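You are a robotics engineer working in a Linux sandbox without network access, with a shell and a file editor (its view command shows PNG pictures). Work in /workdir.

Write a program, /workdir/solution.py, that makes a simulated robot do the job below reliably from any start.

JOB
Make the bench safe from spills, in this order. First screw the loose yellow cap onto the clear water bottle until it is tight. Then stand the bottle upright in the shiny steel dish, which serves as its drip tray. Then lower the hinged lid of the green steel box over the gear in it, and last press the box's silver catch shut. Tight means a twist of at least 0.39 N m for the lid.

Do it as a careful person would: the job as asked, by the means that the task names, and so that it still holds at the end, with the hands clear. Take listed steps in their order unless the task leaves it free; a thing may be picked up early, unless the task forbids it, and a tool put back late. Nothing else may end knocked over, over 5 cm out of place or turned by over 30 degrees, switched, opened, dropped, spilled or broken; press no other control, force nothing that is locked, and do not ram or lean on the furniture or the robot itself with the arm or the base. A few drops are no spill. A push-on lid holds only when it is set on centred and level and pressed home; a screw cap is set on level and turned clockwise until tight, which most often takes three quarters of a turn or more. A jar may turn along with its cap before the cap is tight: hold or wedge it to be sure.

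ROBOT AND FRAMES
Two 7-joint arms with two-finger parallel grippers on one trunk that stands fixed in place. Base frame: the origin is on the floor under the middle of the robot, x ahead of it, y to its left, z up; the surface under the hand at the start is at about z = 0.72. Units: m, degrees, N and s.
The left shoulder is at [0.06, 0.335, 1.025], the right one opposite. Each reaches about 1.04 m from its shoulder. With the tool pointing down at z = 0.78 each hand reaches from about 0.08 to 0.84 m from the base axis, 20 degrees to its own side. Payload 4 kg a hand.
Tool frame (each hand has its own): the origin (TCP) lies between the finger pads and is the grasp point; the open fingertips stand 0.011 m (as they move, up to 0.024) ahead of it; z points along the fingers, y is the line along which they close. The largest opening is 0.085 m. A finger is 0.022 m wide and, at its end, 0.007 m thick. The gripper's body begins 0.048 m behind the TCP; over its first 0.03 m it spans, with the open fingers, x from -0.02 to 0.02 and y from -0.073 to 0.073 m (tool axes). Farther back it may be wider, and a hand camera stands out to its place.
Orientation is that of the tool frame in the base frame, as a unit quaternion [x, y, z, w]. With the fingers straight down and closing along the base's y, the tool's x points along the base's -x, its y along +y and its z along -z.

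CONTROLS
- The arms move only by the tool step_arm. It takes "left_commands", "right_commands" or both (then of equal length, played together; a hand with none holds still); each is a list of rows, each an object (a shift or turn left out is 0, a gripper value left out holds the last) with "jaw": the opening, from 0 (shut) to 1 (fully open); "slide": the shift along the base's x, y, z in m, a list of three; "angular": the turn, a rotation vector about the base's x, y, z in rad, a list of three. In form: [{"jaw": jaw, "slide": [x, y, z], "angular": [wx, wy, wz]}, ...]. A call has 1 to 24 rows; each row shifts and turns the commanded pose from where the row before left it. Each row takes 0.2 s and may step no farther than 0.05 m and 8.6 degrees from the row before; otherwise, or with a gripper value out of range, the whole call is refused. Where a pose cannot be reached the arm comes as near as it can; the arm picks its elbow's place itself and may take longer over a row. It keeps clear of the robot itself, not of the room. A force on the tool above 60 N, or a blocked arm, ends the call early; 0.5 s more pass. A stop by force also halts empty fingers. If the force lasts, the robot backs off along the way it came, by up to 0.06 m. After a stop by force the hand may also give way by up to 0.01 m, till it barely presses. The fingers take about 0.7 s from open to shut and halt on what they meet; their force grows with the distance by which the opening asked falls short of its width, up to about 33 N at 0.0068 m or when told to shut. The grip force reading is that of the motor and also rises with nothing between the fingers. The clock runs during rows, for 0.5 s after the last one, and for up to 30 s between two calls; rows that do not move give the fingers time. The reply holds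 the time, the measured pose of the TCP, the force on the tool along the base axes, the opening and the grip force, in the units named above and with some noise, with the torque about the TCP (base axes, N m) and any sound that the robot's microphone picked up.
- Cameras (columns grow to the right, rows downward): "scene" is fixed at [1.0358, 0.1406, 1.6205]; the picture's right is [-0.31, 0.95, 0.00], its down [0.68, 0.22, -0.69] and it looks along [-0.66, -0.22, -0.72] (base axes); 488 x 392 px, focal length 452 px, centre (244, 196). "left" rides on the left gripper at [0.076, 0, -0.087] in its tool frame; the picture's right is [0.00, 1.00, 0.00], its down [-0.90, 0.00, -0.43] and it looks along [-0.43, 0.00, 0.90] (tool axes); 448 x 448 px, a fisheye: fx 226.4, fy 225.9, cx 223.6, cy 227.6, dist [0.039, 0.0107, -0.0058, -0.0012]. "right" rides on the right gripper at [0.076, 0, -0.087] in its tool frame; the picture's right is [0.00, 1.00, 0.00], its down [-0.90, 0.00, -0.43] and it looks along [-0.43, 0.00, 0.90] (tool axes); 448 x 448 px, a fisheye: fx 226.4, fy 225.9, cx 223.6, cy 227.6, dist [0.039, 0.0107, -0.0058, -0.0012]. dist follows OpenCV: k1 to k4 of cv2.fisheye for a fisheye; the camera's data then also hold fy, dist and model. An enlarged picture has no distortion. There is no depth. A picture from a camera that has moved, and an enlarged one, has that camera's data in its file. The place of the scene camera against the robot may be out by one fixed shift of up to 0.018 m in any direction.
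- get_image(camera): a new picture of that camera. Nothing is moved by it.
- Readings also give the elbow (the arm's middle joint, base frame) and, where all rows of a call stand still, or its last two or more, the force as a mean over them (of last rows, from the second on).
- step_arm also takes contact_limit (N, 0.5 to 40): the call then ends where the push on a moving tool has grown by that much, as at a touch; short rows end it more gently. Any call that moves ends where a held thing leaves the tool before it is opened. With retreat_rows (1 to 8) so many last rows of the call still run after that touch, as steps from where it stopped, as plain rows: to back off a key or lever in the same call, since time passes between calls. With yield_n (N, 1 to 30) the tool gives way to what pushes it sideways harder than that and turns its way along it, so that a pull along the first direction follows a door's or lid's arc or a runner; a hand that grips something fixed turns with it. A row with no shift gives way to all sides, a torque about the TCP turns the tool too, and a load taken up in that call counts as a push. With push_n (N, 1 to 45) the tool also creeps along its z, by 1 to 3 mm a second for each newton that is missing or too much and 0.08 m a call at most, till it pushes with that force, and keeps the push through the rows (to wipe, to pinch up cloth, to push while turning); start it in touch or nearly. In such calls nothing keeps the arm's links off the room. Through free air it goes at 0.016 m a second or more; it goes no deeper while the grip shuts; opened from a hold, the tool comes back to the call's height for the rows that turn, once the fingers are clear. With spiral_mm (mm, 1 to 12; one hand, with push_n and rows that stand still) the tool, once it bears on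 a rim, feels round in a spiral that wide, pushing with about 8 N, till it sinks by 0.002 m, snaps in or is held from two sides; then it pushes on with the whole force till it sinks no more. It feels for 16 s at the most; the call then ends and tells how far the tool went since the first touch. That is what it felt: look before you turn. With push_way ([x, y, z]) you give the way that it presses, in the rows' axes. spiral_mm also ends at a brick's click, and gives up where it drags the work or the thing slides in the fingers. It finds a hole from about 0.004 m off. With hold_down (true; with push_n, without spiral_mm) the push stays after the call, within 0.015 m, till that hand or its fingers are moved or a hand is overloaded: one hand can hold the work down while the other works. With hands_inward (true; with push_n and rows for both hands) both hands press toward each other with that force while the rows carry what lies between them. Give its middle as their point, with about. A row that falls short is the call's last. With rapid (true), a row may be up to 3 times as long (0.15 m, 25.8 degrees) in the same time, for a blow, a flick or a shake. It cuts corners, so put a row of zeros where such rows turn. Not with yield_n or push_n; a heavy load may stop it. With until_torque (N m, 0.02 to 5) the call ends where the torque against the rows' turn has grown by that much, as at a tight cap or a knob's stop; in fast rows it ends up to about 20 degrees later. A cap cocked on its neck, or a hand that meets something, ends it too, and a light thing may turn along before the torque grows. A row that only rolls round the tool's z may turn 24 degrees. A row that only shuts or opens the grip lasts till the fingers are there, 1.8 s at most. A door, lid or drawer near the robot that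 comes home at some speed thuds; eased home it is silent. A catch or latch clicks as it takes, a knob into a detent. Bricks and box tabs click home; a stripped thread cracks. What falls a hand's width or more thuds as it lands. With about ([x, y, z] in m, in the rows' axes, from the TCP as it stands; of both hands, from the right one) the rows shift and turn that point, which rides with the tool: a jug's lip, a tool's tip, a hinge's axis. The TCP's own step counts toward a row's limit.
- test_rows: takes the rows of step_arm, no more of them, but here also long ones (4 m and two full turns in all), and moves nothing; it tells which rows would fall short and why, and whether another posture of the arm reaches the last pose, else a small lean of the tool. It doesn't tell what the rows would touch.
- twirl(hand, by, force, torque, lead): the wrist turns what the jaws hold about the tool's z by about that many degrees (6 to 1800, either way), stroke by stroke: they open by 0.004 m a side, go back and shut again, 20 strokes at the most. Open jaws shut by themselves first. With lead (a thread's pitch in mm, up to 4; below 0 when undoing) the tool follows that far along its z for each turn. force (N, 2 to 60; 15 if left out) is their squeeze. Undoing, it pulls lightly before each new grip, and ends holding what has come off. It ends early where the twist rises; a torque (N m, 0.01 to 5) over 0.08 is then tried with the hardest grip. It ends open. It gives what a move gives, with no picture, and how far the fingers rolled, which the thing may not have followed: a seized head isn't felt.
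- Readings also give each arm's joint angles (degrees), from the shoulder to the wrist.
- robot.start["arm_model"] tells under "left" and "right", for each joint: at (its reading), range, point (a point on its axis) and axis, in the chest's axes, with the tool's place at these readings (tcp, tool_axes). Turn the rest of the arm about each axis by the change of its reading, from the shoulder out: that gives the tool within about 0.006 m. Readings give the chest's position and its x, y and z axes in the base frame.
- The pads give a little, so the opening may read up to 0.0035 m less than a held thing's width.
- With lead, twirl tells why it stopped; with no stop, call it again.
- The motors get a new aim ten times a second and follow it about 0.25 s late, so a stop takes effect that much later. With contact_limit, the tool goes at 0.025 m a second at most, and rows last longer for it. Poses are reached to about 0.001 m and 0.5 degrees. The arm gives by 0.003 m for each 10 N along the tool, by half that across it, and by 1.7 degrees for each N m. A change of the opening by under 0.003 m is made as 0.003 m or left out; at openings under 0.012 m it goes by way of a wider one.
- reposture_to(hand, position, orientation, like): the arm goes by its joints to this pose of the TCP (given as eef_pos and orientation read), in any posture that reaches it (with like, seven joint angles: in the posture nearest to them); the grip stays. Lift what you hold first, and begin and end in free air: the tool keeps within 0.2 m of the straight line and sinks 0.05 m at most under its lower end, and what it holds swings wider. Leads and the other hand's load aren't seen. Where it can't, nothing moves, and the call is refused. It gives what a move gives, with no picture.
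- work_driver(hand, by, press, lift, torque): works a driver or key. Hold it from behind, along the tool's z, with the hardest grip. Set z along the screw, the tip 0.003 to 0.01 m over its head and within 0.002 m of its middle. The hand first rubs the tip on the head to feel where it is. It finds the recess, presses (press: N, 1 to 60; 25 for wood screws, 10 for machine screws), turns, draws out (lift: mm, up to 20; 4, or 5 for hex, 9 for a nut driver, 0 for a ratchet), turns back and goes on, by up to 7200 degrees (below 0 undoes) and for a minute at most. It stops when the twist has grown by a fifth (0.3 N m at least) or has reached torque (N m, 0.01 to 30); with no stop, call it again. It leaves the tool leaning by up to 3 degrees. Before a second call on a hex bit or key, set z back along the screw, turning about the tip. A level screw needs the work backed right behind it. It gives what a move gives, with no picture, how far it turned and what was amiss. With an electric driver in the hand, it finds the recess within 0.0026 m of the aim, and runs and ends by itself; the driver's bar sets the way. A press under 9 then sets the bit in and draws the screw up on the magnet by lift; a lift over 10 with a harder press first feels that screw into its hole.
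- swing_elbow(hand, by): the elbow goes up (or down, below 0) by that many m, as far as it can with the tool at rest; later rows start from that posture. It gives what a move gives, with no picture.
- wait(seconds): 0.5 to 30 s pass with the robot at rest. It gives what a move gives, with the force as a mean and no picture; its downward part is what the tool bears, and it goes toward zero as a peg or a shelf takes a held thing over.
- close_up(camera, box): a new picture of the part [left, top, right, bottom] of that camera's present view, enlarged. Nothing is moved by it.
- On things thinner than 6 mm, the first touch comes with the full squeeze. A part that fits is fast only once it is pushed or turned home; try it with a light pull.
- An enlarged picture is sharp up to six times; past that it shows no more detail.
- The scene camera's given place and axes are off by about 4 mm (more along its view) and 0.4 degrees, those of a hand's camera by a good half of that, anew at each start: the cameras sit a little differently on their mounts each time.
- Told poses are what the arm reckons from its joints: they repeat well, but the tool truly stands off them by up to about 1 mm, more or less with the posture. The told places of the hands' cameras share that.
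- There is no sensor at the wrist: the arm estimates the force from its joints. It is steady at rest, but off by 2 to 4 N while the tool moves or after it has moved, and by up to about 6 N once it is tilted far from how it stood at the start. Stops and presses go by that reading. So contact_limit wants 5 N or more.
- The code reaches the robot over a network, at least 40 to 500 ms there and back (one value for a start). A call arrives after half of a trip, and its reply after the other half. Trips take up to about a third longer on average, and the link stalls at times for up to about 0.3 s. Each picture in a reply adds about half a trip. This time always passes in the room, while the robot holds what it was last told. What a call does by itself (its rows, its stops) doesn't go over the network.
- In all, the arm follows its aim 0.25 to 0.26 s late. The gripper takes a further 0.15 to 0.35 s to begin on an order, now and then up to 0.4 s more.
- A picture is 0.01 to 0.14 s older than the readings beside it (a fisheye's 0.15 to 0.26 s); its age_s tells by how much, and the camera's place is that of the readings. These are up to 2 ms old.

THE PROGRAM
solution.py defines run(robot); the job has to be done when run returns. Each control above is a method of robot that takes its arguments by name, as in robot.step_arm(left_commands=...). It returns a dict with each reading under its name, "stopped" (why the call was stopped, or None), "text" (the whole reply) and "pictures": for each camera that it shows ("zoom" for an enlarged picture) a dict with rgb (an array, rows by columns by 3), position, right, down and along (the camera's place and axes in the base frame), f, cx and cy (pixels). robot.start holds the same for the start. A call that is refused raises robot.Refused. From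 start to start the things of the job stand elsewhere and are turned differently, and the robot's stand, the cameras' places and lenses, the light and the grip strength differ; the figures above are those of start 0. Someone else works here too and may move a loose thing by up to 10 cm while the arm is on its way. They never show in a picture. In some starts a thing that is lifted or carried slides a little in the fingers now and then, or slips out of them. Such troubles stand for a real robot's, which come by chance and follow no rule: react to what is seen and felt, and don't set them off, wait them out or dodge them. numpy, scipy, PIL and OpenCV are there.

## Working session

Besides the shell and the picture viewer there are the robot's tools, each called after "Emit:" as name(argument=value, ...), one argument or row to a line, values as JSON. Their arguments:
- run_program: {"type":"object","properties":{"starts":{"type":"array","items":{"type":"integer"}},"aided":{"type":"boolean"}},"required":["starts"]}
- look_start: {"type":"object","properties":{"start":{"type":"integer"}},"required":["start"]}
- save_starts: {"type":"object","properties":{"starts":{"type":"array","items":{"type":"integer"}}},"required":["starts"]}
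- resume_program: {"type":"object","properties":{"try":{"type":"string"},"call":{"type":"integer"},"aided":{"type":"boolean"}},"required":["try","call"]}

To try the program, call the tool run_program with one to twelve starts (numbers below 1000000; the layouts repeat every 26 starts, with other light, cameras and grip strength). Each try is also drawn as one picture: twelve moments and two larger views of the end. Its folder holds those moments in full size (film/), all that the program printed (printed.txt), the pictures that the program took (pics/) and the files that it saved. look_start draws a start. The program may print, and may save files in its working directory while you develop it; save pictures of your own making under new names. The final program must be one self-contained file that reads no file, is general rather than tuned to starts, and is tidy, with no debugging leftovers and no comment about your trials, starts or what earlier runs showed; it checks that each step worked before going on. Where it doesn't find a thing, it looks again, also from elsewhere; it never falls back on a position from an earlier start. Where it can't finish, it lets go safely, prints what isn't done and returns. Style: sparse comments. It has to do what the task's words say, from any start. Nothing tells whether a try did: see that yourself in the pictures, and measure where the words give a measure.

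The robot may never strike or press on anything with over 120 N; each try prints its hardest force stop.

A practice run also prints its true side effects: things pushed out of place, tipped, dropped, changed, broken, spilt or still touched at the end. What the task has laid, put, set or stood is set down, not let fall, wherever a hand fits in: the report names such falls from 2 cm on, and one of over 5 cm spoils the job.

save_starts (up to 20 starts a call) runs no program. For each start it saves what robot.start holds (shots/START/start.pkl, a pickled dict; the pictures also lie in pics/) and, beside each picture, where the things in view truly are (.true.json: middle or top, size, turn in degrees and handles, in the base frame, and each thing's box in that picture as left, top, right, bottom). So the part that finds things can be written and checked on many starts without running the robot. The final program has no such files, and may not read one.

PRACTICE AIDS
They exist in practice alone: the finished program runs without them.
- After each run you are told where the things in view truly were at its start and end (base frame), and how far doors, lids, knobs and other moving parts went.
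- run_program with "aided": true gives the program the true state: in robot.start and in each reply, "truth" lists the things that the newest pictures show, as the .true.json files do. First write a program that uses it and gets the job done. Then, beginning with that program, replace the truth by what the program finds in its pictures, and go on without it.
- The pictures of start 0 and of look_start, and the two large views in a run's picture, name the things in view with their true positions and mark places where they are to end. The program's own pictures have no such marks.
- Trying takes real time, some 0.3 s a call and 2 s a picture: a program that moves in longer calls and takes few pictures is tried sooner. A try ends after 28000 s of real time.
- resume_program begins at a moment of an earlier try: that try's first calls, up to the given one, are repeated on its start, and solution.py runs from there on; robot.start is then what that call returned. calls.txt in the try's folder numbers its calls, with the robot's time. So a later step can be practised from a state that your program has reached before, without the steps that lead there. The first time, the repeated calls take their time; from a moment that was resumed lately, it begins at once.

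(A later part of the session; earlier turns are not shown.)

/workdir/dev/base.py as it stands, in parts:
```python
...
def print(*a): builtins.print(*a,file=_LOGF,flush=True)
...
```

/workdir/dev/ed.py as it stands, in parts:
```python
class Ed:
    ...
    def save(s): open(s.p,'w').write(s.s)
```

```bash
cd /workdir; sed -n 620,1208p solution.py
```

```text
    def measure_bottle(self, hand, pic, foot):
        """The foot of the upright bottle near this guess, from a picture taken above it."""
        top = self.measure_top(hand, pic, foot)
        return None if top is None else at_height(on_plane(pic, top, self.bottle_top(foot)[2]), foot[2])

    def bottle_stands(self, play):
        """Whether the right camera, from the side, sees the bottle's top within this play of its place."""
        pic = self.right.look()
        top = self.measure_top(self.right, pic, self.bottle, least=0.35)
        if top is None:
            return False
        off, sight = top - self.bottle_top(self.bottle), unit(top - pic["position"])
        return np.linalg.norm(np.cross(off, sight)) < play and abs(off @ sight) < play + 0.016

    def search_bottle(self, hand, pic):
        for self.capped in (True, False):
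            score = cap_score(pic, self.bottle_top(TABLE * UP)[2]) - 0.5 if self.capped else ring_score(pic)
            for guess in peaks(score, TABLE, 0.2):
                foot = self.measure_bottle(hand, pic, guess) if apart(guess, pic["position"]) < 0.5 else None
                if foot is not None:
                    return foot
        return None

    def search_cap(self, hand, pic):
        z = TABLE + CAP_H / 2
        for guess in peaks(cap_score(pic, z), z, 0.3):
            cap = self.measure_cap(hand, pic, guess)[0]
            if cap is not None:
                return cap
        return None

    def measure_box(self, pics, lid_angle, guess=None):
        guess = search_box(pics, lid_angle) if guess is None else guess
        return fit(pics, olive, box_outline(lid_angle), guess, [0.02, 0.02, 0, 0, 0, 0.1], [0.02, 0.012, 0.007])

    def to_lookout(self, hand):
        hand.withdraw(1.08)
        hand.reposture(*LOOKOUT[hand.name])

    def survey(self):
        """Finds the bottle, the cap, the dish and the box from as many viewpoints as it takes, new ones each time."""
        if self.holding_bottle or self.holding_cap:
            raise Setback("a hand has not let go yet")
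        self.bottle = self.cap = self.dish = self.box = None
        self.bare = np.zeros(GRID.shape[:2], bool)
        for hand in sorted((self.left, self.right), key=lambda h: -abs(h.pos[1])):
            self.to_lookout(hand)
        rims, aside = [], min(0.012 * self.surveys, 0.035) * toward(140 * self.surveys)
        self.surveys += 1
        for name, position, rot in VIEWPOINTS:
            hand, other = (self.left, self.right) if name == "left" else (self.right, self.left)
            if apart(other.pos, position) < 0.33:
                other.go(*LOOKOUT[other.name][:2])
            hand.go(position + aside, rot)
            pic = hand.look()
            self.bare |= bare_mat(pic)
            rims.append(dish_score(pic))
            if self.bottle is None:
                self.bottle = self.search_bottle(hand, pic)
            if self.cap is None and not self.capped:
                self.cap = self.search_cap(hand, pic)
            if self.box is None and name == "left":
                box, share = self.measure_box([pic], LID_OPEN)
                self.box = box if share > 0.5 else None
            if len(rims) >= 4:
                self.dish = next(iter(peaks(np.sort(rims, 0)[-2:].mean(0), TABLE + DISH_FLOOR, 0.42)), None)
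                found = {"bottle": self.bottle, "cap": self.bottle if self.capped else self.cap,
                         "dish": self.dish, "box": self.box}
                missing = [thing for thing, place in found.items() if place is None]
                if not missing:
                    return
        raise Setback("cannot find the " + " or the ".join(missing))

    def from_box(self, points):
        """How far points lie from the box and from the space under its open lid."""
        local = (np.asarray(points)[..., :2] - self.box[:2]) @ about_z(np.degrees(self.box[5])).as_matrix()[:2, :2]
        return np.linalg.norm((np.abs(local - [-0.065, 0]) - [0.11, BOX_HALF]).clip(0), axis=-1)

    def from_clutter(self):
        """A map of the distance to the nearest thing on the bench other than the bottle and the cap."""
        bare = self.bare | (apart(GRID, self.bottle) < 0.06)
        if self.cap is not None:
            bare |= apart(GRID, self.cap) < 0.03
        bare = cv2.morphologyEx(bare.astype(np.uint8), cv2.MORPH_CLOSE, np.ones((4, 4), np.uint8))
        room = cv2.distanceTransform(bare, cv2.DIST_L2, 5) * GRID_STEP
        return np.minimum.reduce([room, apart(GRID, self.dish) - DISH_R, self.from_box(GRID)])

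    # ------------------------------------------------------------ the bottle

    def locate_bottle(self):
        """A close look from above, with the bottle's top in the middle of the picture."""
        right = self.right
        if apart(self.left.pos, self.bottle) < 0.35:
            self.left.go(*LOOKOUT["left"][:2])
        if apart(self.bottle, self.dish) < DISH_R - BOTTLE_R:
            self.bottle = at_height(self.bottle, self.dish[2])
        rot = tool(bearing(self.bottle[:2] - SHOULDER["right"]) - 15, 70)
        right.go(self.bottle_top(self.bottle) - rot.apply([0, 0, 0.1]), rot)
        pic = right.look()
        foot = self.measure_bottle(right, pic, self.bottle)
        if foot is None:
            raise Setback("the bottle is no longer where it stood")
        self.bottle = foot
        right.withdraw(1.1)

    def grip_bottle(self):
        """Comes in from the side by stages, looking at each whether the bottle still stands there."""
        right = self.right
        yaw = hold_yaw(self.bottle)
        rot = tool(yaw, HOLD_PITCH)
        right.reposture(self.bottle + (GRIP_Z + 0.27) * UP - 0.11 * toward(yaw), rot, HOLD_POSTURE)
        for back, up in ((0.11, 0.16), (0.11, 0.05), (0.075, 0.045), (0.048, 0.045)):
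            right.go(self.bottle + (GRIP_Z + up) * UP - back * toward(yaw), rot, step=0.03)
            if not self.bottle_stands(0.009):
                raise Setback("the bottle is no longer where it stood")
        right.go(self.bottle + GRIP_Z * UP, rot, step=0.015)
        self.shut_on_bottle()

    def shut_on_bottle(self):
        right = self.right
        right.open_to(0)
        if not 0.05 < right.width < 0.07:
            raise Setback("the fingers missed the bottle")
        self.holding_bottle = True
        self.bottle = at_height(right.pos, self.bottle[2])
        right.lens_shift += right.rot.inv().apply(self.bottle - self.bottle_in_hand(swing=0)[0])

    def bottle_in_hand(self, swing=0.12):
        """The foot and the attitude of the held bottle, as its label shows that it now sits in the fingers."""
        right = self.right
        if right.width < 0.05:
            raise Setback("the bottle slipped out of the fingers")
        upright = right.rot * tool(0, HOLD_PITCH).inv()
        pic = right.zoom(right.look(), right.pos - upright.apply(0.045 * UP), 0.06)
        pose, share = max((fit([pic], label, label_outline,
                               np.r_[right.pos - upright.apply(slide * UP), upright.as_rotvec()],
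                               [0.004, 0.003, 0.012, swing, swing, 0], [0.018, 0.01, 0.005, 0.002])
                           for slide in (0, 0.02, 0.04)), key=lambda f: f[1])
        if share < 0.55:
            raise Setback("cannot make out the bottle in the fingers")
        return placed(pose, -GRIP_Z * UP), Rot.from_rotvec(pose[3:])

    def upright_at(self, place, foot, attitude):
        """The pose of the right hand that has the held bottle upright with its foot at this place."""
        turn = about_z(hold_yaw(place)) * attitude.inv()
        return place + turn.apply(self.right.pos - foot), turn * self.right.rot

    def carry_bottle(self, goal):
        """Takes the bottle's foot to the goal by short stages, lifting and righting it anew if it has slid."""
        right, self.bottle_lifted = self.right, True
        for _ in range(20):
            foot, attitude = self.bottle_in_hand()
            if foot[2] < goal[2] - 0.005:
                right.go(right.pos + (goal[2] - foot[2]) * UP, step=0.008)
                continue
            stages = np.ceil(np.linalg.norm(goal - foot) / 0.07)
            place = foot + (goal - foot) / stages
            right.go(*self.upright_at(place, foot, attitude), step=0.012, turn=3)
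            if goal[2] < TABLE + DISH_H:
                self.bottle = at_height(place, TABLE)
            if stages == 1:
                return
        raise Setback("the bottle keeps sliding in the fingers")

    def lower_bottle(self, floor):
        """Lowers the bottle till it stands upright on this floor."""
        right = self.right
        for _ in range(3):
            if not right.feel(*self.upright_at(floor + 0.008 * UP, *self.bottle_in_hand()), step=0.005):
                right.feel(*self.upright_at(floor - 0.008 * UP, *self.bottle_in_hand()))
            foot, attitude = self.bottle_in_hand()
            if attitude.apply(UP)[2] > np.cos(np.radians(4.5)) and abs(foot[2] - floor[2]) < 0.007:
                self.bottle, self.bottle_lifted = floor, False
                return
            right.go(right.pos + 0.012 * UP, step=0.006)
        raise Setback("the bottle does not come to stand upright")

    def work_spot(self):
        """The nearest bare place where the left hand gets at both the neck and the cap, and how high to carry."""
        room = self.from_clutter()
        spots, spot_room = GRID[::5, ::5].reshape(-1, 2), room[::5, ::5].ravel()
        way = self.bottle[:2] + np.linspace(0, 1, 40)[:, None, None] * (spots - self.bottle[:2])
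        way_room = room[cells(way)]
        blocked = way_room.min(0) < min(BOTTLE_R + 0.008, way_room[0, 0] - 0.003)
        cost = apart(spots, self.bottle) + 20 * (BOTTLE_R + 0.018 - spot_room).clip(0)
        cost += 20 * ((apart(spots, SHOULDER["left"]) - LEFT_REACH).clip(0) + (0.1 - self.from_box(spots)).clip(0)
                      + (0.37 - spots[:, 0]).clip(0) + (spots[:, 1] - 0.02).clip(0))
        if not self.capped:
            blocked |= from_segment(self.cap, self.bottle[:2], spots) < BOTTLE_R + CAP_R + 0.01
            arms = np.array([from_segment(self.cap, p, p - 0.3 * toward(hold_yaw(p))[:2]) for p in spots])
            cost += 20 * (0.13 - arms).clip(0)
        best = np.argmin(cost + 0.15 * blocked)
        return at_height(spots[best], TABLE), OVER_RIM if blocked[best] else 0.015

    def move_to_work_spot(self):
        right = self.right
        spot, lift = self.work_spot()
        if apart(spot, self.bottle) < 0.012:
            return
        self.carry_bottle(spot + lift * UP)
        self.lower_bottle(spot)
        self.release_bottle()
        right.go(spot + GRIP_Z * UP, tool(hold_yaw(spot), HOLD_PITCH), step=0.008, turn=3)
        self.shut_on_bottle()

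    def release_bottle(self):
        self.right.open_to(2 * BOTTLE_R + 0.004)
        self.right.open_to(FULL_OPENING)
        self.holding_bottle = False

    def back_off_bottle(self):
        right = self.right
        right.go(right.pos - 0.1 * toward(heading(right.rot)) + 0.04 * UP, step=0.02)

    # ------------------------------------------------------------ the cap

    def measure_neck(self):
        """The middle of the neck ring. Two views half a turn apart also tell how the left camera sits."""
        left, ring, seen = self.left, self.bottle + RING_Z * UP, []
        for yaw in (CAPPING_YAW + 180, CAPPING_YAW):
            left.go(at_height(self.bottle, CARRY_Z), tool(yaw))
            pic = left.zoom(left.look(), ring, 0.032)
            pose, share = fit([pic], yellow, ring_outline, level(ring), [0.01, 0.01, 0.01, 0, 0, 0],
                              [0.012, *CLOSE_ROUNDS])
            if share < 0.5:
                raise Setback("cannot make out the bottle's neck")
            seen.append((on_plane(pic, pose[:3], ring[2]), left.rot))
        neck = np.mean([p for p, _ in seen], 0)
        left.lens_shift += np.mean([rot.inv().apply(neck - p) for p, rot in seen], 0)
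        self.neck_sight = left.rot.inv().apply(neck - pic["position"])
        return neck

    def clearest(self, yaws, pitches, liked):
        """The yaw that keeps the left hand at the cap in reach and clearest of other things, at all these pitches."""
        room = self.from_clutter()
        right_wrist = self.bottle - 0.3 * toward(heading(self.right.rot))
        lid = [placed(self.box, [0.025, s * BOX_HALF, 0]) for s in (-1, 1)]

        def clearance(yaw, pitch):
            balls = self.cap + tool(yaw, pitch).apply(HAND_BALLS[:, :3] - [0, 0, TIP_AHEAD])
            things = [(room[cells(balls)], 0.045), (self.from_box(balls), BOX_H),
                      (from_segment(balls, *lid) - 0.03, 0.25),
                      (from_segment(balls, self.bottle, right_wrist) - 0.045, 0.26)]
            gaps = [np.maximum(beside, balls[:, 2] - TABLE - height) - HAND_BALLS[:, 3] for beside, height in things]
            spare = WRIST_REACH - apart(balls[-1], SHOULDER["left"])
            return min(np.min(gaps), spare, 0.012) + 0.1 * min(np.min(gaps[1:]), 0.04) - 1e-5 * abs(yaw - liked)

        def in_reach(yaw):
            rot = tool(yaw, pitches[-1])
            way_down = [(at_height(self.cap, z), tool(yaw)) for z in (CARRY_Z, TABLE + 0.08)]
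            return self.left.can_follow([*way_down, (self.cap - rot.apply([0, 0, TIP_AHEAD]), rot)])

        ranked = sorted(((min(clearance(yaw, pitch) for pitch in pitches), yaw) for yaw in yaws), reverse=True)
        return next((yaw for gap, yaw in ranked if gap > 0.004 and in_reach(yaw)), ranked[0][1])

    def look_at_cap(self, height, rot):
        left = self.left
        left.go(at_height(self.cap, TABLE + height), rot)
        cap, axis, lies_right = self.measure_cap(left, left.look(), self.cap)
        if cap is None:
            raise Setback("the cap is no longer where it lay")
        self.cap = cap
        return axis, lies_right

    def shut_on_cap(self):
        self.left.open_to(0)
        if abs(self.left.width - 2 * CAP_R) > 0.004:
            raise Setback("the fingers missed the cap")
        self.holding_cap = True

    def tipping_spot(self):
        cost = apart(GRID, self.cap) + 20 * sum(lack.clip(0) for lack in (
            0.05 - self.from_clutter(), np.abs(apart(GRID, SHOULDER["left"]) - 0.545) - 0.015,
            0.1 - self.from_box(GRID), 0.15 - apart(GRID, self.bottle), GRID[..., 1] - self.box[1],
            0.39 - GRID[..., 0]))
        return GRID[np.unravel_index(cost.argmin(), cost.shape)]

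    def tip_cap(self, axis):
        """Turns the cap by a quarter about the line of the grip: from flat onto its edge, or from there down flat."""
        left, flat, start = self.left, axis is None, self.cap
        yaws = ALL_YAWS if flat else [(axis + half + 45) % 360 - 45 for half in (0, 180)]
        first = tool(self.clearest(yaws, TIPPING_PITCHES[:1], TIPPING_YAW), TIPPING_PITCHES[0])
        self.cap = at_height(self.tipping_spot(), TABLE + (CAP_R if flat else CAP_H / 2))
        second = tool(self.clearest(range(105, 211, 15), TIPPING_PITCHES, TIPPING_YAW), TIPPING_PITCHES[1])
        # The cap is taken just inside the corner of the pads that is lowest while it lies flat.
        hold = [0.011 if flat else -0.011, 0, TIP_AHEAD] + 0.005 * (first if flat else second).inv().apply(UP)
        grip, rest = start - first.apply(hold), self.cap - second.apply(hold)
        left.rise(CARRY_Z)
        left.follow([(at_height(grip, CARRY_Z), tool(heading(first))), (grip + 0.06 * UP, tool(heading(first))),
                     (grip + 0.035 * UP, first)])
        left.feel(grip, first)
        self.shut_on_cap()
        left.go(grip + 0.035 * UP, step=0.01)
        if abs(heading(first) - heading(second)) > 20 or apart(grip, rest) > 0.06:
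            left.follow([(grip + 0.07 * UP, tool(heading(first))), (at_height(grip, CARRY_Z), tool(heading(first))),
                         (at_height(rest, CARRY_Z), tool(heading(second))), (rest + 0.07 * UP, tool(heading(second)))],
                        step=0.025)
        left.go(rest + 0.025 * UP, second, turn=6)
        left.feel(rest - 0.008 * UP, second)
        left.open_to(0.04)
        self.holding_cap = False
        left.rise(TABLE + 0.07, step=0.015)
        left.follow([(at_height(self.cap, z), tool(heading(second))) for z in (TABLE + 0.11, CARRY_Z)])
        self.to_lookout(left)

    def pick_cap(self):
        left = self.left
        for _ in range(6):
            left.open_to(0.052)
            rot = tool(self.clearest(ALL_YAWS, [90], CAPPING_YAW))
            left.go(at_height(self.cap, CARRY_Z), rot)
            self.look_at_cap(0.15, rot)
            axis, lies_right = self.look_at_cap(0.075, rot)
            if lies_right:
                break
            self.tip_cap(axis)
        else:
            raise Setback("cannot turn the cap open side down")
        self.look_at_cap(0.05, rot)
        left.go(at_height(self.cap, TABLE + 0.045), rot)
        if not left.feel(at_height(self.cap, TABLE + 0.012), rot) or left.pos[2] > TABLE + 0.026:
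            raise Setback("the fingers did not come down on the bench around the cap")
        left.go(at_height(self.cap, left.pos[2] + 0.004), rot)
        self.shut_on_cap()
        # The cap's known height tells how the camera sits along its line of sight to the neck.
        left.lens_shift += (self.cap_in_hand()[2] - self.cap[2]) * self.neck_sight / self.neck_sight[2]
        left.rise(CARRY_Z, step=0.02)

    def cap_in_hand(self):
        left = self.left
        guess = np.r_[left.pos + left.rot.apply([0, 0, 0.018]), (left.rot * tool(0).inv()).as_rotvec()]
        pic = left.zoom(left.look(), guess[:3], 0.03)
        pose, share = fit([pic], yellow, cap_outline, guess, [0.006, 0.002, 0.006, 0, 0.2, 0], [0.012, *CLOSE_ROUNDS])
        if share < 0.42 or abs(left.width - 2 * CAP_R) > 0.004:
            raise Setback("the cap is not held as it should be")
        return pose

    def line_up_cap(self, neck):
        """Brings the cap down to just over the neck, level and centred; gives how far it is below the TCP."""
        left = self.left
        for gap in (0.024, 0.014, 0.004):
            cap = self.cap_in_hand()
            turn = about_z(CAPPING_YAW) * Rot.from_rotvec(cap[3:]).inv()
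            if turn.magnitude() < 0.04:
                turn = Rot.identity()
            hang = turn.apply(left.pos - cap[:3])
            left.go(neck + (CAP_ON_RIM + gap) * UP + hang, turn * left.rot, step=0.008, turn=4)
        return hang[2]

    def seat_cap(self, neck):
        left = self.left
        half_way = neck[2] + (CAP_SEATED + CAP_ON_RIM) / 2
        for _ in range(3):
            left.go(at_height(neck, CARRY_Z), tool(CAPPING_YAW), step=0.02)
            hang = self.line_up_cap(neck)
            if not left.feel(at_height(left.pos, neck[2] + hang + CAP_SEATED - 0.007)):
                raise Setback("the cap met no neck")
            if left.pos[2] - hang > half_way:
                left.play([{}] * 3, push_n=8, spiral_mm=4)
            if left.pos[2] - hang < half_way:
                left.open_to(0.047)
                self.holding_cap, self.capped = False, True
                return
            left.go(left.pos + 0.014 * UP, step=0.008)
        raise Setback("the cap does not go onto the neck")

    def cap_on_neck(self, guess):
        left = self.left
        pose, share = fit([left.zoom(left.look(), guess, 0.026)], yellow, cap_top_outline, level(guess),
                          [0.004, 0.004, 0.004, 0, 0, 0], CLOSE_ROUNDS)
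        if share < 0.6:
            raise Setback("the cap does not sit on the neck")
        return pose[:3]

    def tighten(self, neck):
        left = self.left
        start = self.cap_on_neck(neck + CAP_SEATED * UP)
        left.go_exactly(at_height(neck, start[2] + 0.0195), tool(CAPPING_YAW), step=0.008)
        for _ in range(3):
            reply = left.call("twirl", hand="left", by=540, force=20, torque=TORQUE, lead=3)
            if "rose to the torque" in reply["text"]:
                break
        else:
            raise Setback(f"the cap does not tighten: {reply['stopped']}")
        left.open_to(0.047)
        left.go(at_height(neck, start[2] + 0.0195), tool(CAPPING_YAW))
        end = self.cap_on_neck(neck + CAP_TIGHT * UP)
        if start[2] - end[2] < 0.0015 and end[2] - neck[2] > CAP_TIGHT + 0.001:
            raise Setback("the cap binds before it is down")
        left.open_to(FULL_OPENING)
        left.rise(1.08)

    # ------------------------------------------------------------ the four steps

    def screw_cap_on(self):
        self.survey()
        self.locate_bottle()
        self.grip_bottle()
        self.move_to_work_spot()
        if self.capped:
            neck = self.bottle + RING_Z * UP
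            self.left.open_to(0.047)
            self.left.go(at_height(neck, CARRY_Z), tool(CAPPING_YAW))
            neck = at_height(self.cap_on_neck(neck + CAP_SEATED * UP), neck[2])
        else:
            neck = self.measure_neck()
            self.pick_cap()
            self.seat_cap(neck)
        self.tighten(neck)

    def stand_in_dish(self):
        left, right = self.left, self.right
        if not self.holding_bottle:
            self.survey()
            self.locate_bottle()
            if apart(self.bottle, self.dish) < 0.022:
                return
            self.grip_bottle()
        left.go(*DISH_LOOKOUT)
        for _ in range(4):
            self.carry_bottle(at_height(self.dish, TABLE + OVER_RIM))
            score = sum(dish_score(hand.look()) for hand in (left, right))
            seen = peaks(score, self.dish[2], 0.48, near=self.dish)
            if not seen:
                raise Setback("cannot see the dish under the bottle")
            moved, self.dish = apart(seen[0], self.dish), seen[0]
            if moved < 0.012:
                break
        self.lower_bottle(self.dish)
        self.release_bottle()
        self.back_off_bottle()
        stands = self.bottle_stands(0.015)
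        right.withdraw(1.05)
        if not stands:
            raise Setback("the bottle does not stand upright in the dish")

    def view_box(self):
        """Looks at the box from above; gives whether its lid is down."""
        left, pics = self.left, []
        left.rise(1.03)
        middle = at_height(placed(self.box, [-BOX_DEPTH / 2, 0, 0]), 1.03)
        for yaw in sorted((90, 270), key=lambda yaw: abs(yaw - heading(left.rot))):
            left.go(middle + 0.076 * toward(yaw), tool(yaw))
            pics.append(left.look())
        fits = {angle: self.measure_box(pics, angle) for angle in (0, LID_OPEN)}
        covered = {angle: self.lid_cover(pics, box, angle) * share for angle, (box, share) in fits.items()}
        angle = max(covered, key=covered.get)
        if covered[angle] < 0.4:
            raise Setback("cannot make out the box")
        self.box = fits[angle][0]
        return angle == 0

    @staticmethod
    def lid_cover(pics, box, angle):
        """The share of the lid's face that looks olive, were it at this angle."""
        reach, across = np.mgrid[0.02:0.15:0.01, -0.1:0.101:0.01].reshape(2, -1)
        t = np.radians(angle)
        points = placed(box, np.c_[-reach * np.cos(t), across, reach * np.sin(t)])
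        return np.mean([sample(olive(pic), project(pic, points)[None]) > 0.3 for pic in pics])

    def check_box_in_place(self, lid_angle):
        box, share = self.measure_box([self.left.look()], lid_angle, self.box)
        if share < 0.3 or apart(box, self.box) > 0.014:
            raise Setback("the box is no longer where it stood")

    def lower_lid(self):
        left = self.left
        left.open_to(0.043)
        if self.view_box():
            return
        tcp, rot = lid_pose(self.box, LID_OPEN)
        around_tab = tcp - rot.apply([0, 0.01, 0])
        left.go(around_tab - rot.apply([0, 0, 0.06]), rot)
        self.check_box_in_place(LID_OPEN)
        if left.feel(around_tab, rot):
            raise Setback("the fingers met the lid's edge")
        left.open_to(0.022)
        for angles in (np.arange(LID_OPEN, 17, -3), np.arange(16.5, 3.5, -1), np.linspace(3.5, -1.1, 72)):
            left.follow([lid_pose(self.box, a) for a in angles], step=0.01)
        left.open_to(0.043)
        left.go(left.pos - 0.03 * toward(np.degrees(self.box[5])), step=0.01)
        if not self.view_box():
            raise Setback("the lid is still up")

    def catch_is_shut(self, play):
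        left = self.left
        yaw = np.degrees(self.box[5])
        pivot = placed(self.box, [CATCH_X, 0, 0.007])
        left.go(pivot + 0.085 * UP, tool(yaw + 180))
        pose, share = fit([left.zoom(left.look(), pivot, 0.03)], not_olive, tongue_outline, level(pivot, yaw),
                          [0.003, 0.003, 0, 0, 0, 0.3], [0.005, 0.003, 0.002, 0.0015])
        return share > 0.7 and abs(np.degrees(pose[5]) - yaw) < play

    def shut_catch(self):
        left = self.left
        if left.width > 0.06 and not self.view_box():
            raise Setback("the lid is up")
        left.open_to(0)
        on_lid = placed(self.box, [CATCH_X + 0.02, -0.035, 0.003]) + 0.0244 * UP
        left.go(on_lid + 0.08 * UP, catch_pose(self.box, 0, 0)[1])
        self.check_box_in_place(0)
        left.go(on_lid + 0.012 * UP)
        if not left.feel(on_lid - 0.012 * UP) or abs(left.pos[2] - on_lid[2]) > 0.005:
            raise Setback("the lid does not lie flat on the box")
        z = left.pos[2] + 0.0012
        for end, play in ((95, 2), (98, 2.5), (102, 5)):
            left.rise(z + 0.03)
            tcp, rot = catch_pose(self.box, 0, z, gap=0.009)
            left.go(tcp + 0.03 * UP, rot)
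            if left.feel(tcp, rot):
                raise Setback("the fingers met the catch from above")
            sweep = [catch_pose(self.box, a, z) for a in np.linspace(0, end, 25)]
            left.play(left.rows_through(sweep, 0.003, 8), contact_limit=8)
            left.rise(z + 0.04, step=0.008)
            if self.catch_is_shut(play):
                left.rise(1.05)
                return
        raise Setback("the catch is not shut")

    # ------------------------------------------------------------ letting go

    def free_left(self):
        """Sets the cap back down if it is held, and takes the left hand clear."""
        left = self.left
        if self.holding_cap and left.width > 0.008:
            if apart(left.pos, self.cap) > 0.04:
                left.rise(CARRY_Z)
                left.go(at_height(self.cap, CARRY_Z), tool(self.clearest(ALL_YAWS, [90], CAPPING_YAW)), step=0.02)
            left.go(at_height(left.pos, min(left.pos[2], TABLE + 0.06)), step=0.02)
            left.feel(at_height(left.pos, TABLE + 0.005))
        self.holding_cap = False
        if left.pos[2] < 1.02:
            left.open_to(max(left.width, 0.047))
            left.play(left.rows_through([(left.pos - left.rot.apply([0, 0, 0.06]), left.rot)], 0.015, 8))
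        left.withdraw(1.08, tool(heading(left.rot), 85))
        left.open_to(FULL_OPENING)

    def put_bottle_back(self):
        """Stands a bottle that is being carried where it last stood."""
        if self.bottle_lifted and self.right.width > 0.05:
            if apart(self.right.pos, self.bottle) > 0.02:
                self.carry_bottle(at_height(self.bottle, TABLE + OVER_RIM))
            self.lower_bottle(self.bottle)

    def free_right(self):
        """Takes the right hand clear; a bottle that still hangs in it is first let down by touch."""
        right = self.right
        if self.holding_bottle and right.width > 0.015:
            if self.bottle_lifted:
                right.feel(at_height(right.pos, TABLE + GRIP_Z - 0.01))
            by_the_neck = right.width < 0.05
            self.release_bottle()
            if by_the_neck:
                # The neck's ring may rest on the palm: sink under it, and let the bottle right itself.
                back = -toward(heading(right.rot))
                right.feel(right.pos + 0.006 * back - 0.012 * UP)
                right.go(right.pos + 0.07 * back, step=0.004)
        self.holding_bottle = self.bottle_lifted = False
        if right.pos[2] < 0.98:
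            right.open_to(FULL_OPENING)
            self.back_off_bottle()
        right.withdraw(1.08)


def attempt(robot, what, action):
    try:
        action()
        return True
    except (Setback, robot.Refused) as trouble:
        print(f"Trying to {what}: {trouble}")
        return False


def run(robot):
    job = Job(robot)
    steps = [("screw the cap on", job.screw_cap_on), ("stand the bottle in the dish", job.stand_in_dish),
             ("lower the box's lid", job.lower_lid), ("press the catch shut", job.shut_catch)]
    for number, (what, step) in enumerate(steps):
        for _ in range(ATTEMPTS):
            if attempt(robot, what, step):
                break
            attempt(robot, "take the left hand clear", job.free_left)
            attempt(robot, "put the bottle back", job.put_bottle_back)
            attempt(robot, "take the right hand clear", job.free_right)
        else:
            print("Not done: " + "; ".join(name for name, _ in steps[number:]))
            return
    print("Done: the bottle is capped and in its dish, the box is shut and latched.")
```

```bash
cd /workdir; ls runs/046_start184/pics | grep png | tr '\n' ' '; ls runs/046_start184/film; ls dev; cat build.sh
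```

```text
000_left.png 000_right.png 000_scene.png 006_left.png 007_zoom.png 010_right.png 011_zoom.png 013_left.png 017_right.png 019_right.png 020_zoom.png 026_right.png 027_zoom.png 029_right.png 030_zoom.png 032_right.png 034_zoom.png 036_right.png 037_zoom.png 041_right.png 042_zoom.png 043_right.png 044_zoom.png 046_right.png 047_zoom.png 050_right.png 051_zoom.png 053_right.png 054_zoom.png 056_right.png 057_zoom.png 060_right.png 061_zoom.png 063_right.png 064_zoom.png 066_right.png 067_zoom.png 073_right.png 074_zoom.png 078_left.png 079_zoom.png 082_left.png 083_zoom.png 089_left.png 090_zoom.png 092_left.png 093_zoom.png 095_left.png 096_zoom.png 102_left.png 103_zoom.png 107_left.png 108_zoom.png 110_left.png 111_zoom.png 113_left.png 114_zoom.png 140_left.png 141_zoom.png 142_zoom.png 145_right.png 147_left.png 150_right.png 154_right.png 155_zoom.png 160_right.png 161_zoom.png 163_right.png 164_zoom.png 166_right.png 167_zoom.png 169_right.png 170_zoom.png 174_right.png 175_zoom.png 178_left.png 179_zoom.png 182_left.png 183_zoom.png 188_left.png 189_zoom.png 191_left.png 192_zoom.png 194_left.png 195_zoom.png 201_left.png 202_zoom.png 205_left.png 206_zoom.png 208_left.png 209_zoom.png 211_left.png 212_zoom.png 218_left.png 219_zoom.png 225_left.png 226_zoom.png 230_right.png 231_zoom.png 233_right.png 234_zoom.png 236_right.png 238_zoom.png 240_right.png 241_zoom.png 243_left.png 244_right.png 245_right.png 246_zoom.png 248_right.png 249_zoom.png 251_right.png 252_zoom.png 256_right.png 257_zoom.png 262_left.png 264_left.png 266_left.png 283_left.png 285_left.png 288_left.png 299_left.png 300_zoom.png 00_0s.png
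01_28s.png
02_51s.png
03_75s.png
04_99s.png
05_120s.png
06_142s.png
07_179s.png
08_221s.png
09_307s.png
10_365s.png
11_416s.png
base.py
ds.py
dsc.py
e1.py
e10.py
e11.py
e12.py
e13.py
e14.py
e2.py
e3.py
e4.py
e5.py
e6.py
e7.py
e8.py
e9.py
ed.py
f160.py
hue.py
hue2.py
job.py
job_v23.py
job_v26.py
job_v29.py
job_v30.py
job_v31.py
kin.py
lg.py
lidgeo.py
logger.py
m1.py
m2.py
marg.py
moved.py
o.png
o2.png
p1.py
probe1.py
probe2.py
probe3.py
shift.py
sl.py
solution_v30.py
solution_v31.py
st.py
sum.py
t1.py
t10.py
t11.py
t12.py
t13.py
t134.py
t2.py
t3.py
t4.py
t5.py
t6.py
t7.py
t8.py
t9.py
tv.py
util.py
v.py
vision.py
vision_v29.py
vision_v30.py
vision_v31.py
wb.py
wb2.py
wb3.out
wb3.py
wb4.py
wb5.py
#!/bin/sh
cd /workdir
if [ "$1" = final ]; then cat dev/vision.py dev/job.py > solution.py; else cat dev/vision.py dev/job.py dev/logger.py > solution.py; fi
python3 -m py_compile solution.py && wc -l solution.py
```

```bash
cd /workdir; python3 -c "
from PIL import Image
import glob
d='runs/046_start184/pics/'
names=['096_zoom','103_zoom','108_zoom','111_zoom','114_zoom','113_left','195_zoom','202_zoom','206_zoom','209_zoom','212_zoom','211_left']
W=Image.new('RGB',(6*300,2*300))
for i,n in enumerate(names):
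    im=Image.open(d+n+'.png').convert('RGB').resize((300,300))
    W.paste(im,((i%6)*300,(i//6)*300))
W.save('dev/o.png')
"; sed -n 84,116p runs/046_start184/calls.txt; cat runs/046_start184/pics/114_zoom.json; cat runs/046_start184/pics/212_zoom.json
```

```text
84 103.4 s step_arm
85 107.3 s step_arm
86 108.2 s step_arm
87 109.6 s step_arm
88 109.8 s get_image
89 110.0 s close_up
90 113.3 s step_arm
91 115.4 s step_arm
92 115.5 s get_image
93 115.8 s close_up
94 117.1 s step_arm
95 117.3 s get_image
96 117.5 s close_up
97 118.7 s step_arm
98 118.8 s get_image
99 119.0 s close_up
100 120.2 s step_arm
101 122.7 s step_arm
102 123.7 s step_arm
103 124.5 s step_arm
104 124.7 s test_rows
105 126.8 s step_arm
106 129.6 s step_arm
107 134.4 s step_arm
108 135.7 s step_arm
109 137.3 s step_arm
110 139.3 s step_arm
111 140.6 s step_arm
112 141.8 s step_arm
113 143.1 s step_arm
114 143.9 s step_arm
115 145.8 s step_arm
116 147.8 s step_arm
{"position": [0.4953, -0.1115, 1.0582], "right": [-0.7083, 0.7059, 0.0031], "down": [0.6379, 0.6382, 0.4311], "along": [0.3024, 0.3073, -0.9023], "f": 957.0, "cx": 217.1, "cy": 63.5, "age_s": 0.225}{"position": [0.4946, -0.1108, 1.0582], "right": [-0.7096, 0.7047, 0.0012], "down": [0.6353, 0.6389, 0.4337], "along": [0.3048, 0.3085, -0.9011], "f": 957.0, "cx": 217.1, "cy": 63.5, "age_s": 0.226}
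```

View /workdir/dev/o.png

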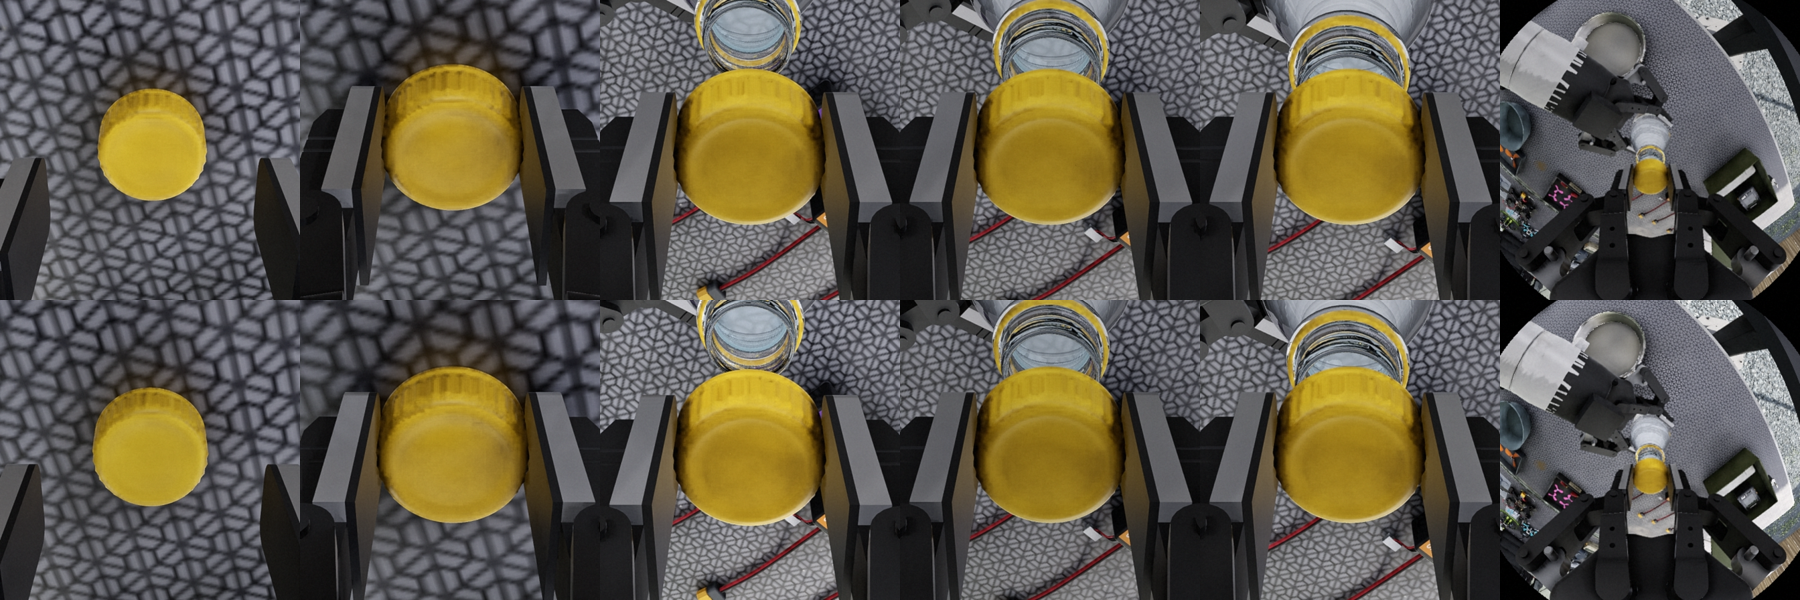

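```bash
cd /workdir; cmp solution.py dev/solution_v31.py && echo same; cat > solution.py <<'EOF'
def run(robot):
    s = robot.start
    print(s["text"])
    robot.get_image(camera="left")
    robot.close_up(camera="left", box=[171, 160, 277, 266])
    robot.get_image(camera="right")
EOF
```

```text
same
```

Emit:
resume_program(
  try="046_start184",
  call=101,
)

```text
start 184: the program ran to its end; ended at 123 s after 3 calls; force stops 0; side effects: water bottle is still touched; water bottle/cap is still touched; picture: runs/047_start184/film.png
truly, at the start (base frame, m): water bottle middle [0.726, -0.188, 0.826], turned 59.0 degrees; steel parts dish middle [0.499, -0.224, 0.741], turned -4.0 degrees; battery box lid middle [0.596, 0.301, 0.87], turned to 105.0 degrees (shut 0.0, open 105.0); battery box catch middle [0.403, 0.296, 0.799], turned to 90.0 degrees (shut 0.0, open 90.0); kitchen scale middle [0.43, -0.55, 0.729], turned -90.0 degrees; dual charger current roller middle [0.502, 0.312, 0.754], turned to -0.0 degrees (shut 0.0, open 360.0); green steel battery box middle [0.484, 0.3, 0.757], turned -90.0 degrees; kitchen scale tare button middle [0.344, -0.605, 0.739], slid to -0.0 (shut 0.0, open 0.002); black dual charger middle [0.488, 0.35, 0.739], turned -90.0 degrees; power bank middle [0.492, 0.24, 0.731], turned -90.0 degrees; pliers middle [0.617, -0.582, 0.728], turned -85.0 degrees; blue flight battery middle [0.651, 0.278, 0.733], turned 3.0 degrees; green flight battery middle [0.651, 0.212, 0.733], turned -2.0 degrees; sponge middle [0.635, 0.4, 0.736]; orange flight battery middle [0.651, 0.148, 0.733], turned 1.0 degrees; cross screwdriver middle [0.705, -0.53, 0.735], turned -92.0 degrees
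truly, at the end (base frame, m): water bottle middle [0.55, -0.056, 0.826], turned 102.0 degrees; steel parts dish middle [0.499, -0.224, 0.741], turned -4.0 degrees; battery box lid middle [0.596, 0.301, 0.87], turned to 105.0 degrees (shut 0.0, open 105.0); battery box catch middle [0.403, 0.296, 0.799], turned to 90.0 degrees (shut 0.0, open 90.0); lid middle [0.55, -0.056, 0.933], turned -120.0 degrees; purple flight battery middle [0.651, 0.082, 0.733], turned -4.0 degrees; orange flight battery middle [0.651, 0.148, 0.733], turned 1.0 degrees; purple battery lead middle [0.731, 0.083, 0.728]; purple battery plug middle [0.793, 0.072, 0.724], turned -107.0 degrees; orange battery lead middle [0.731, 0.156, 0.728]; green flight battery middle [0.651, 0.212, 0.733], turned -2.0 degrees; power bank middle [0.492, 0.24, 0.731], turned -90.0 degrees; orange battery plug middle [0.794, 0.151, 0.724], turned -102.0 degrees; red spare stub antenna middle [0.873, -0.105, 0.729], turned 169.0 degrees; green battery lead middle [0.724, 0.216, 0.728]; red spare stub antenna middle [0.885, -0.058, 0.729], turned -166.0 degrees
truly, parts that move: battery box lid turns from 0 (shut) to 105 (open) degrees: 105 at the start, 105 to 105 on the way, 105 at the end; battery box catch turns from 0 (shut) to 90 (open) degrees: 90 at the start, 90 to 90 on the way, 90 at the end; dual charger current roller turns from 0 (shut) to 360 (open) degrees: -0 at the start, -0 to -0 on the way, -0 at the end; kitchen scale tare button slides from 0 (shut) to 2 (open) mm: -0 at the start, -0 to -0 on the way, -0 at the end
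t: 122.7
left_eef_pos: [0.5487, -0.0567, 0.9504]
left_orientation: [-0.384, 0.923, 0.002, 0.0]
left_ft_force: [-1.4, 0.3, 6.6]
left_ft_torque: [0.13, 0.01, 0.07]
left_width: 0.0316
left_finger_force: 33.9
left_joint angles: [37.0, 48.3, -3.3, 50.1, 2.6, 81.9, 95.3]
left_elbow: [0.314, 0.1449, 1.305]
right_eef_pos: [0.5499, -0.0607, 0.8355]
right_orientation: [0.622, -0.602, -0.358, -0.35]
right_ft_force: [2.7, -0.4, -0.3]
right_ft_torque: [0.2, 0.21, 0.07]
right_width: 0.0596
right_finger_force: 34.1
right_joint angles: [-10.9, 57.1, -17.6, 95.5, -62.2, 53.4, -37.4]
right_elbow: [0.405, -0.4021, 1.2551]
left joints allow a turn about the tool's z of: [90.0, -300.0]
chest position: [-0.0003, -0.0001, 1.0248]
chest axes: [[1.0, 0.0, 0.0001], [0.0, 1.0, 0.0], [-0.0001, 0.0, 1.0]]
```

```bash
cd /workdir; cp dev/solution_v31.py solution.py; md5sum solution.py; ls runs/047_start184/pics; cat runs/047_start184/calls.txt | tail -8; cat runs/047_start184/printed.txt | head -5; python3 -c "
from PIL import Image
import glob
fs=['runs/046_start184/pics/114_zoom.png']+sorted(glob.glob('runs/047_start184/pics/*.png'))[-3:]
print(fs)
W=Image.new('RGB',(4*448,448))
for i,n in enumerate(fs):
    W.paste(Image.open(n).convert('RGB').resize((448,448)),(i*448,0))
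W.save('dev/o.png')
"
```

```text
b59db409c723092a1db395885b08c715  solution.py
119_left.json
119_left.png
120_zoom.json
120_zoom.png
121_right.json
121_right.png
97 118.7 s step_arm
98 118.8 s get_image
99 119.0 s close_up
100 120.2 s step_arm
101 122.7 s step_arm
102 122.8 s get_image
103 123.0 s close_up
104 123.3 s get_image
t: 122.7
left_eef_pos: [0.5487, -0.0567, 0.9504]
left_orientation: [-0.384, 0.923, 0.002, 0.0]
left_ft_force: [-1.4, 0.3, 6.6]
left_ft_torque: [0.13, 0.01, 0.07]
['runs/046_start184/pics/114_zoom.png', 'runs/047_start184/pics/119_left.png', 'runs/047_start184/pics/120_zoom.png', 'runs/047_start184/pics/121_right.png']
```

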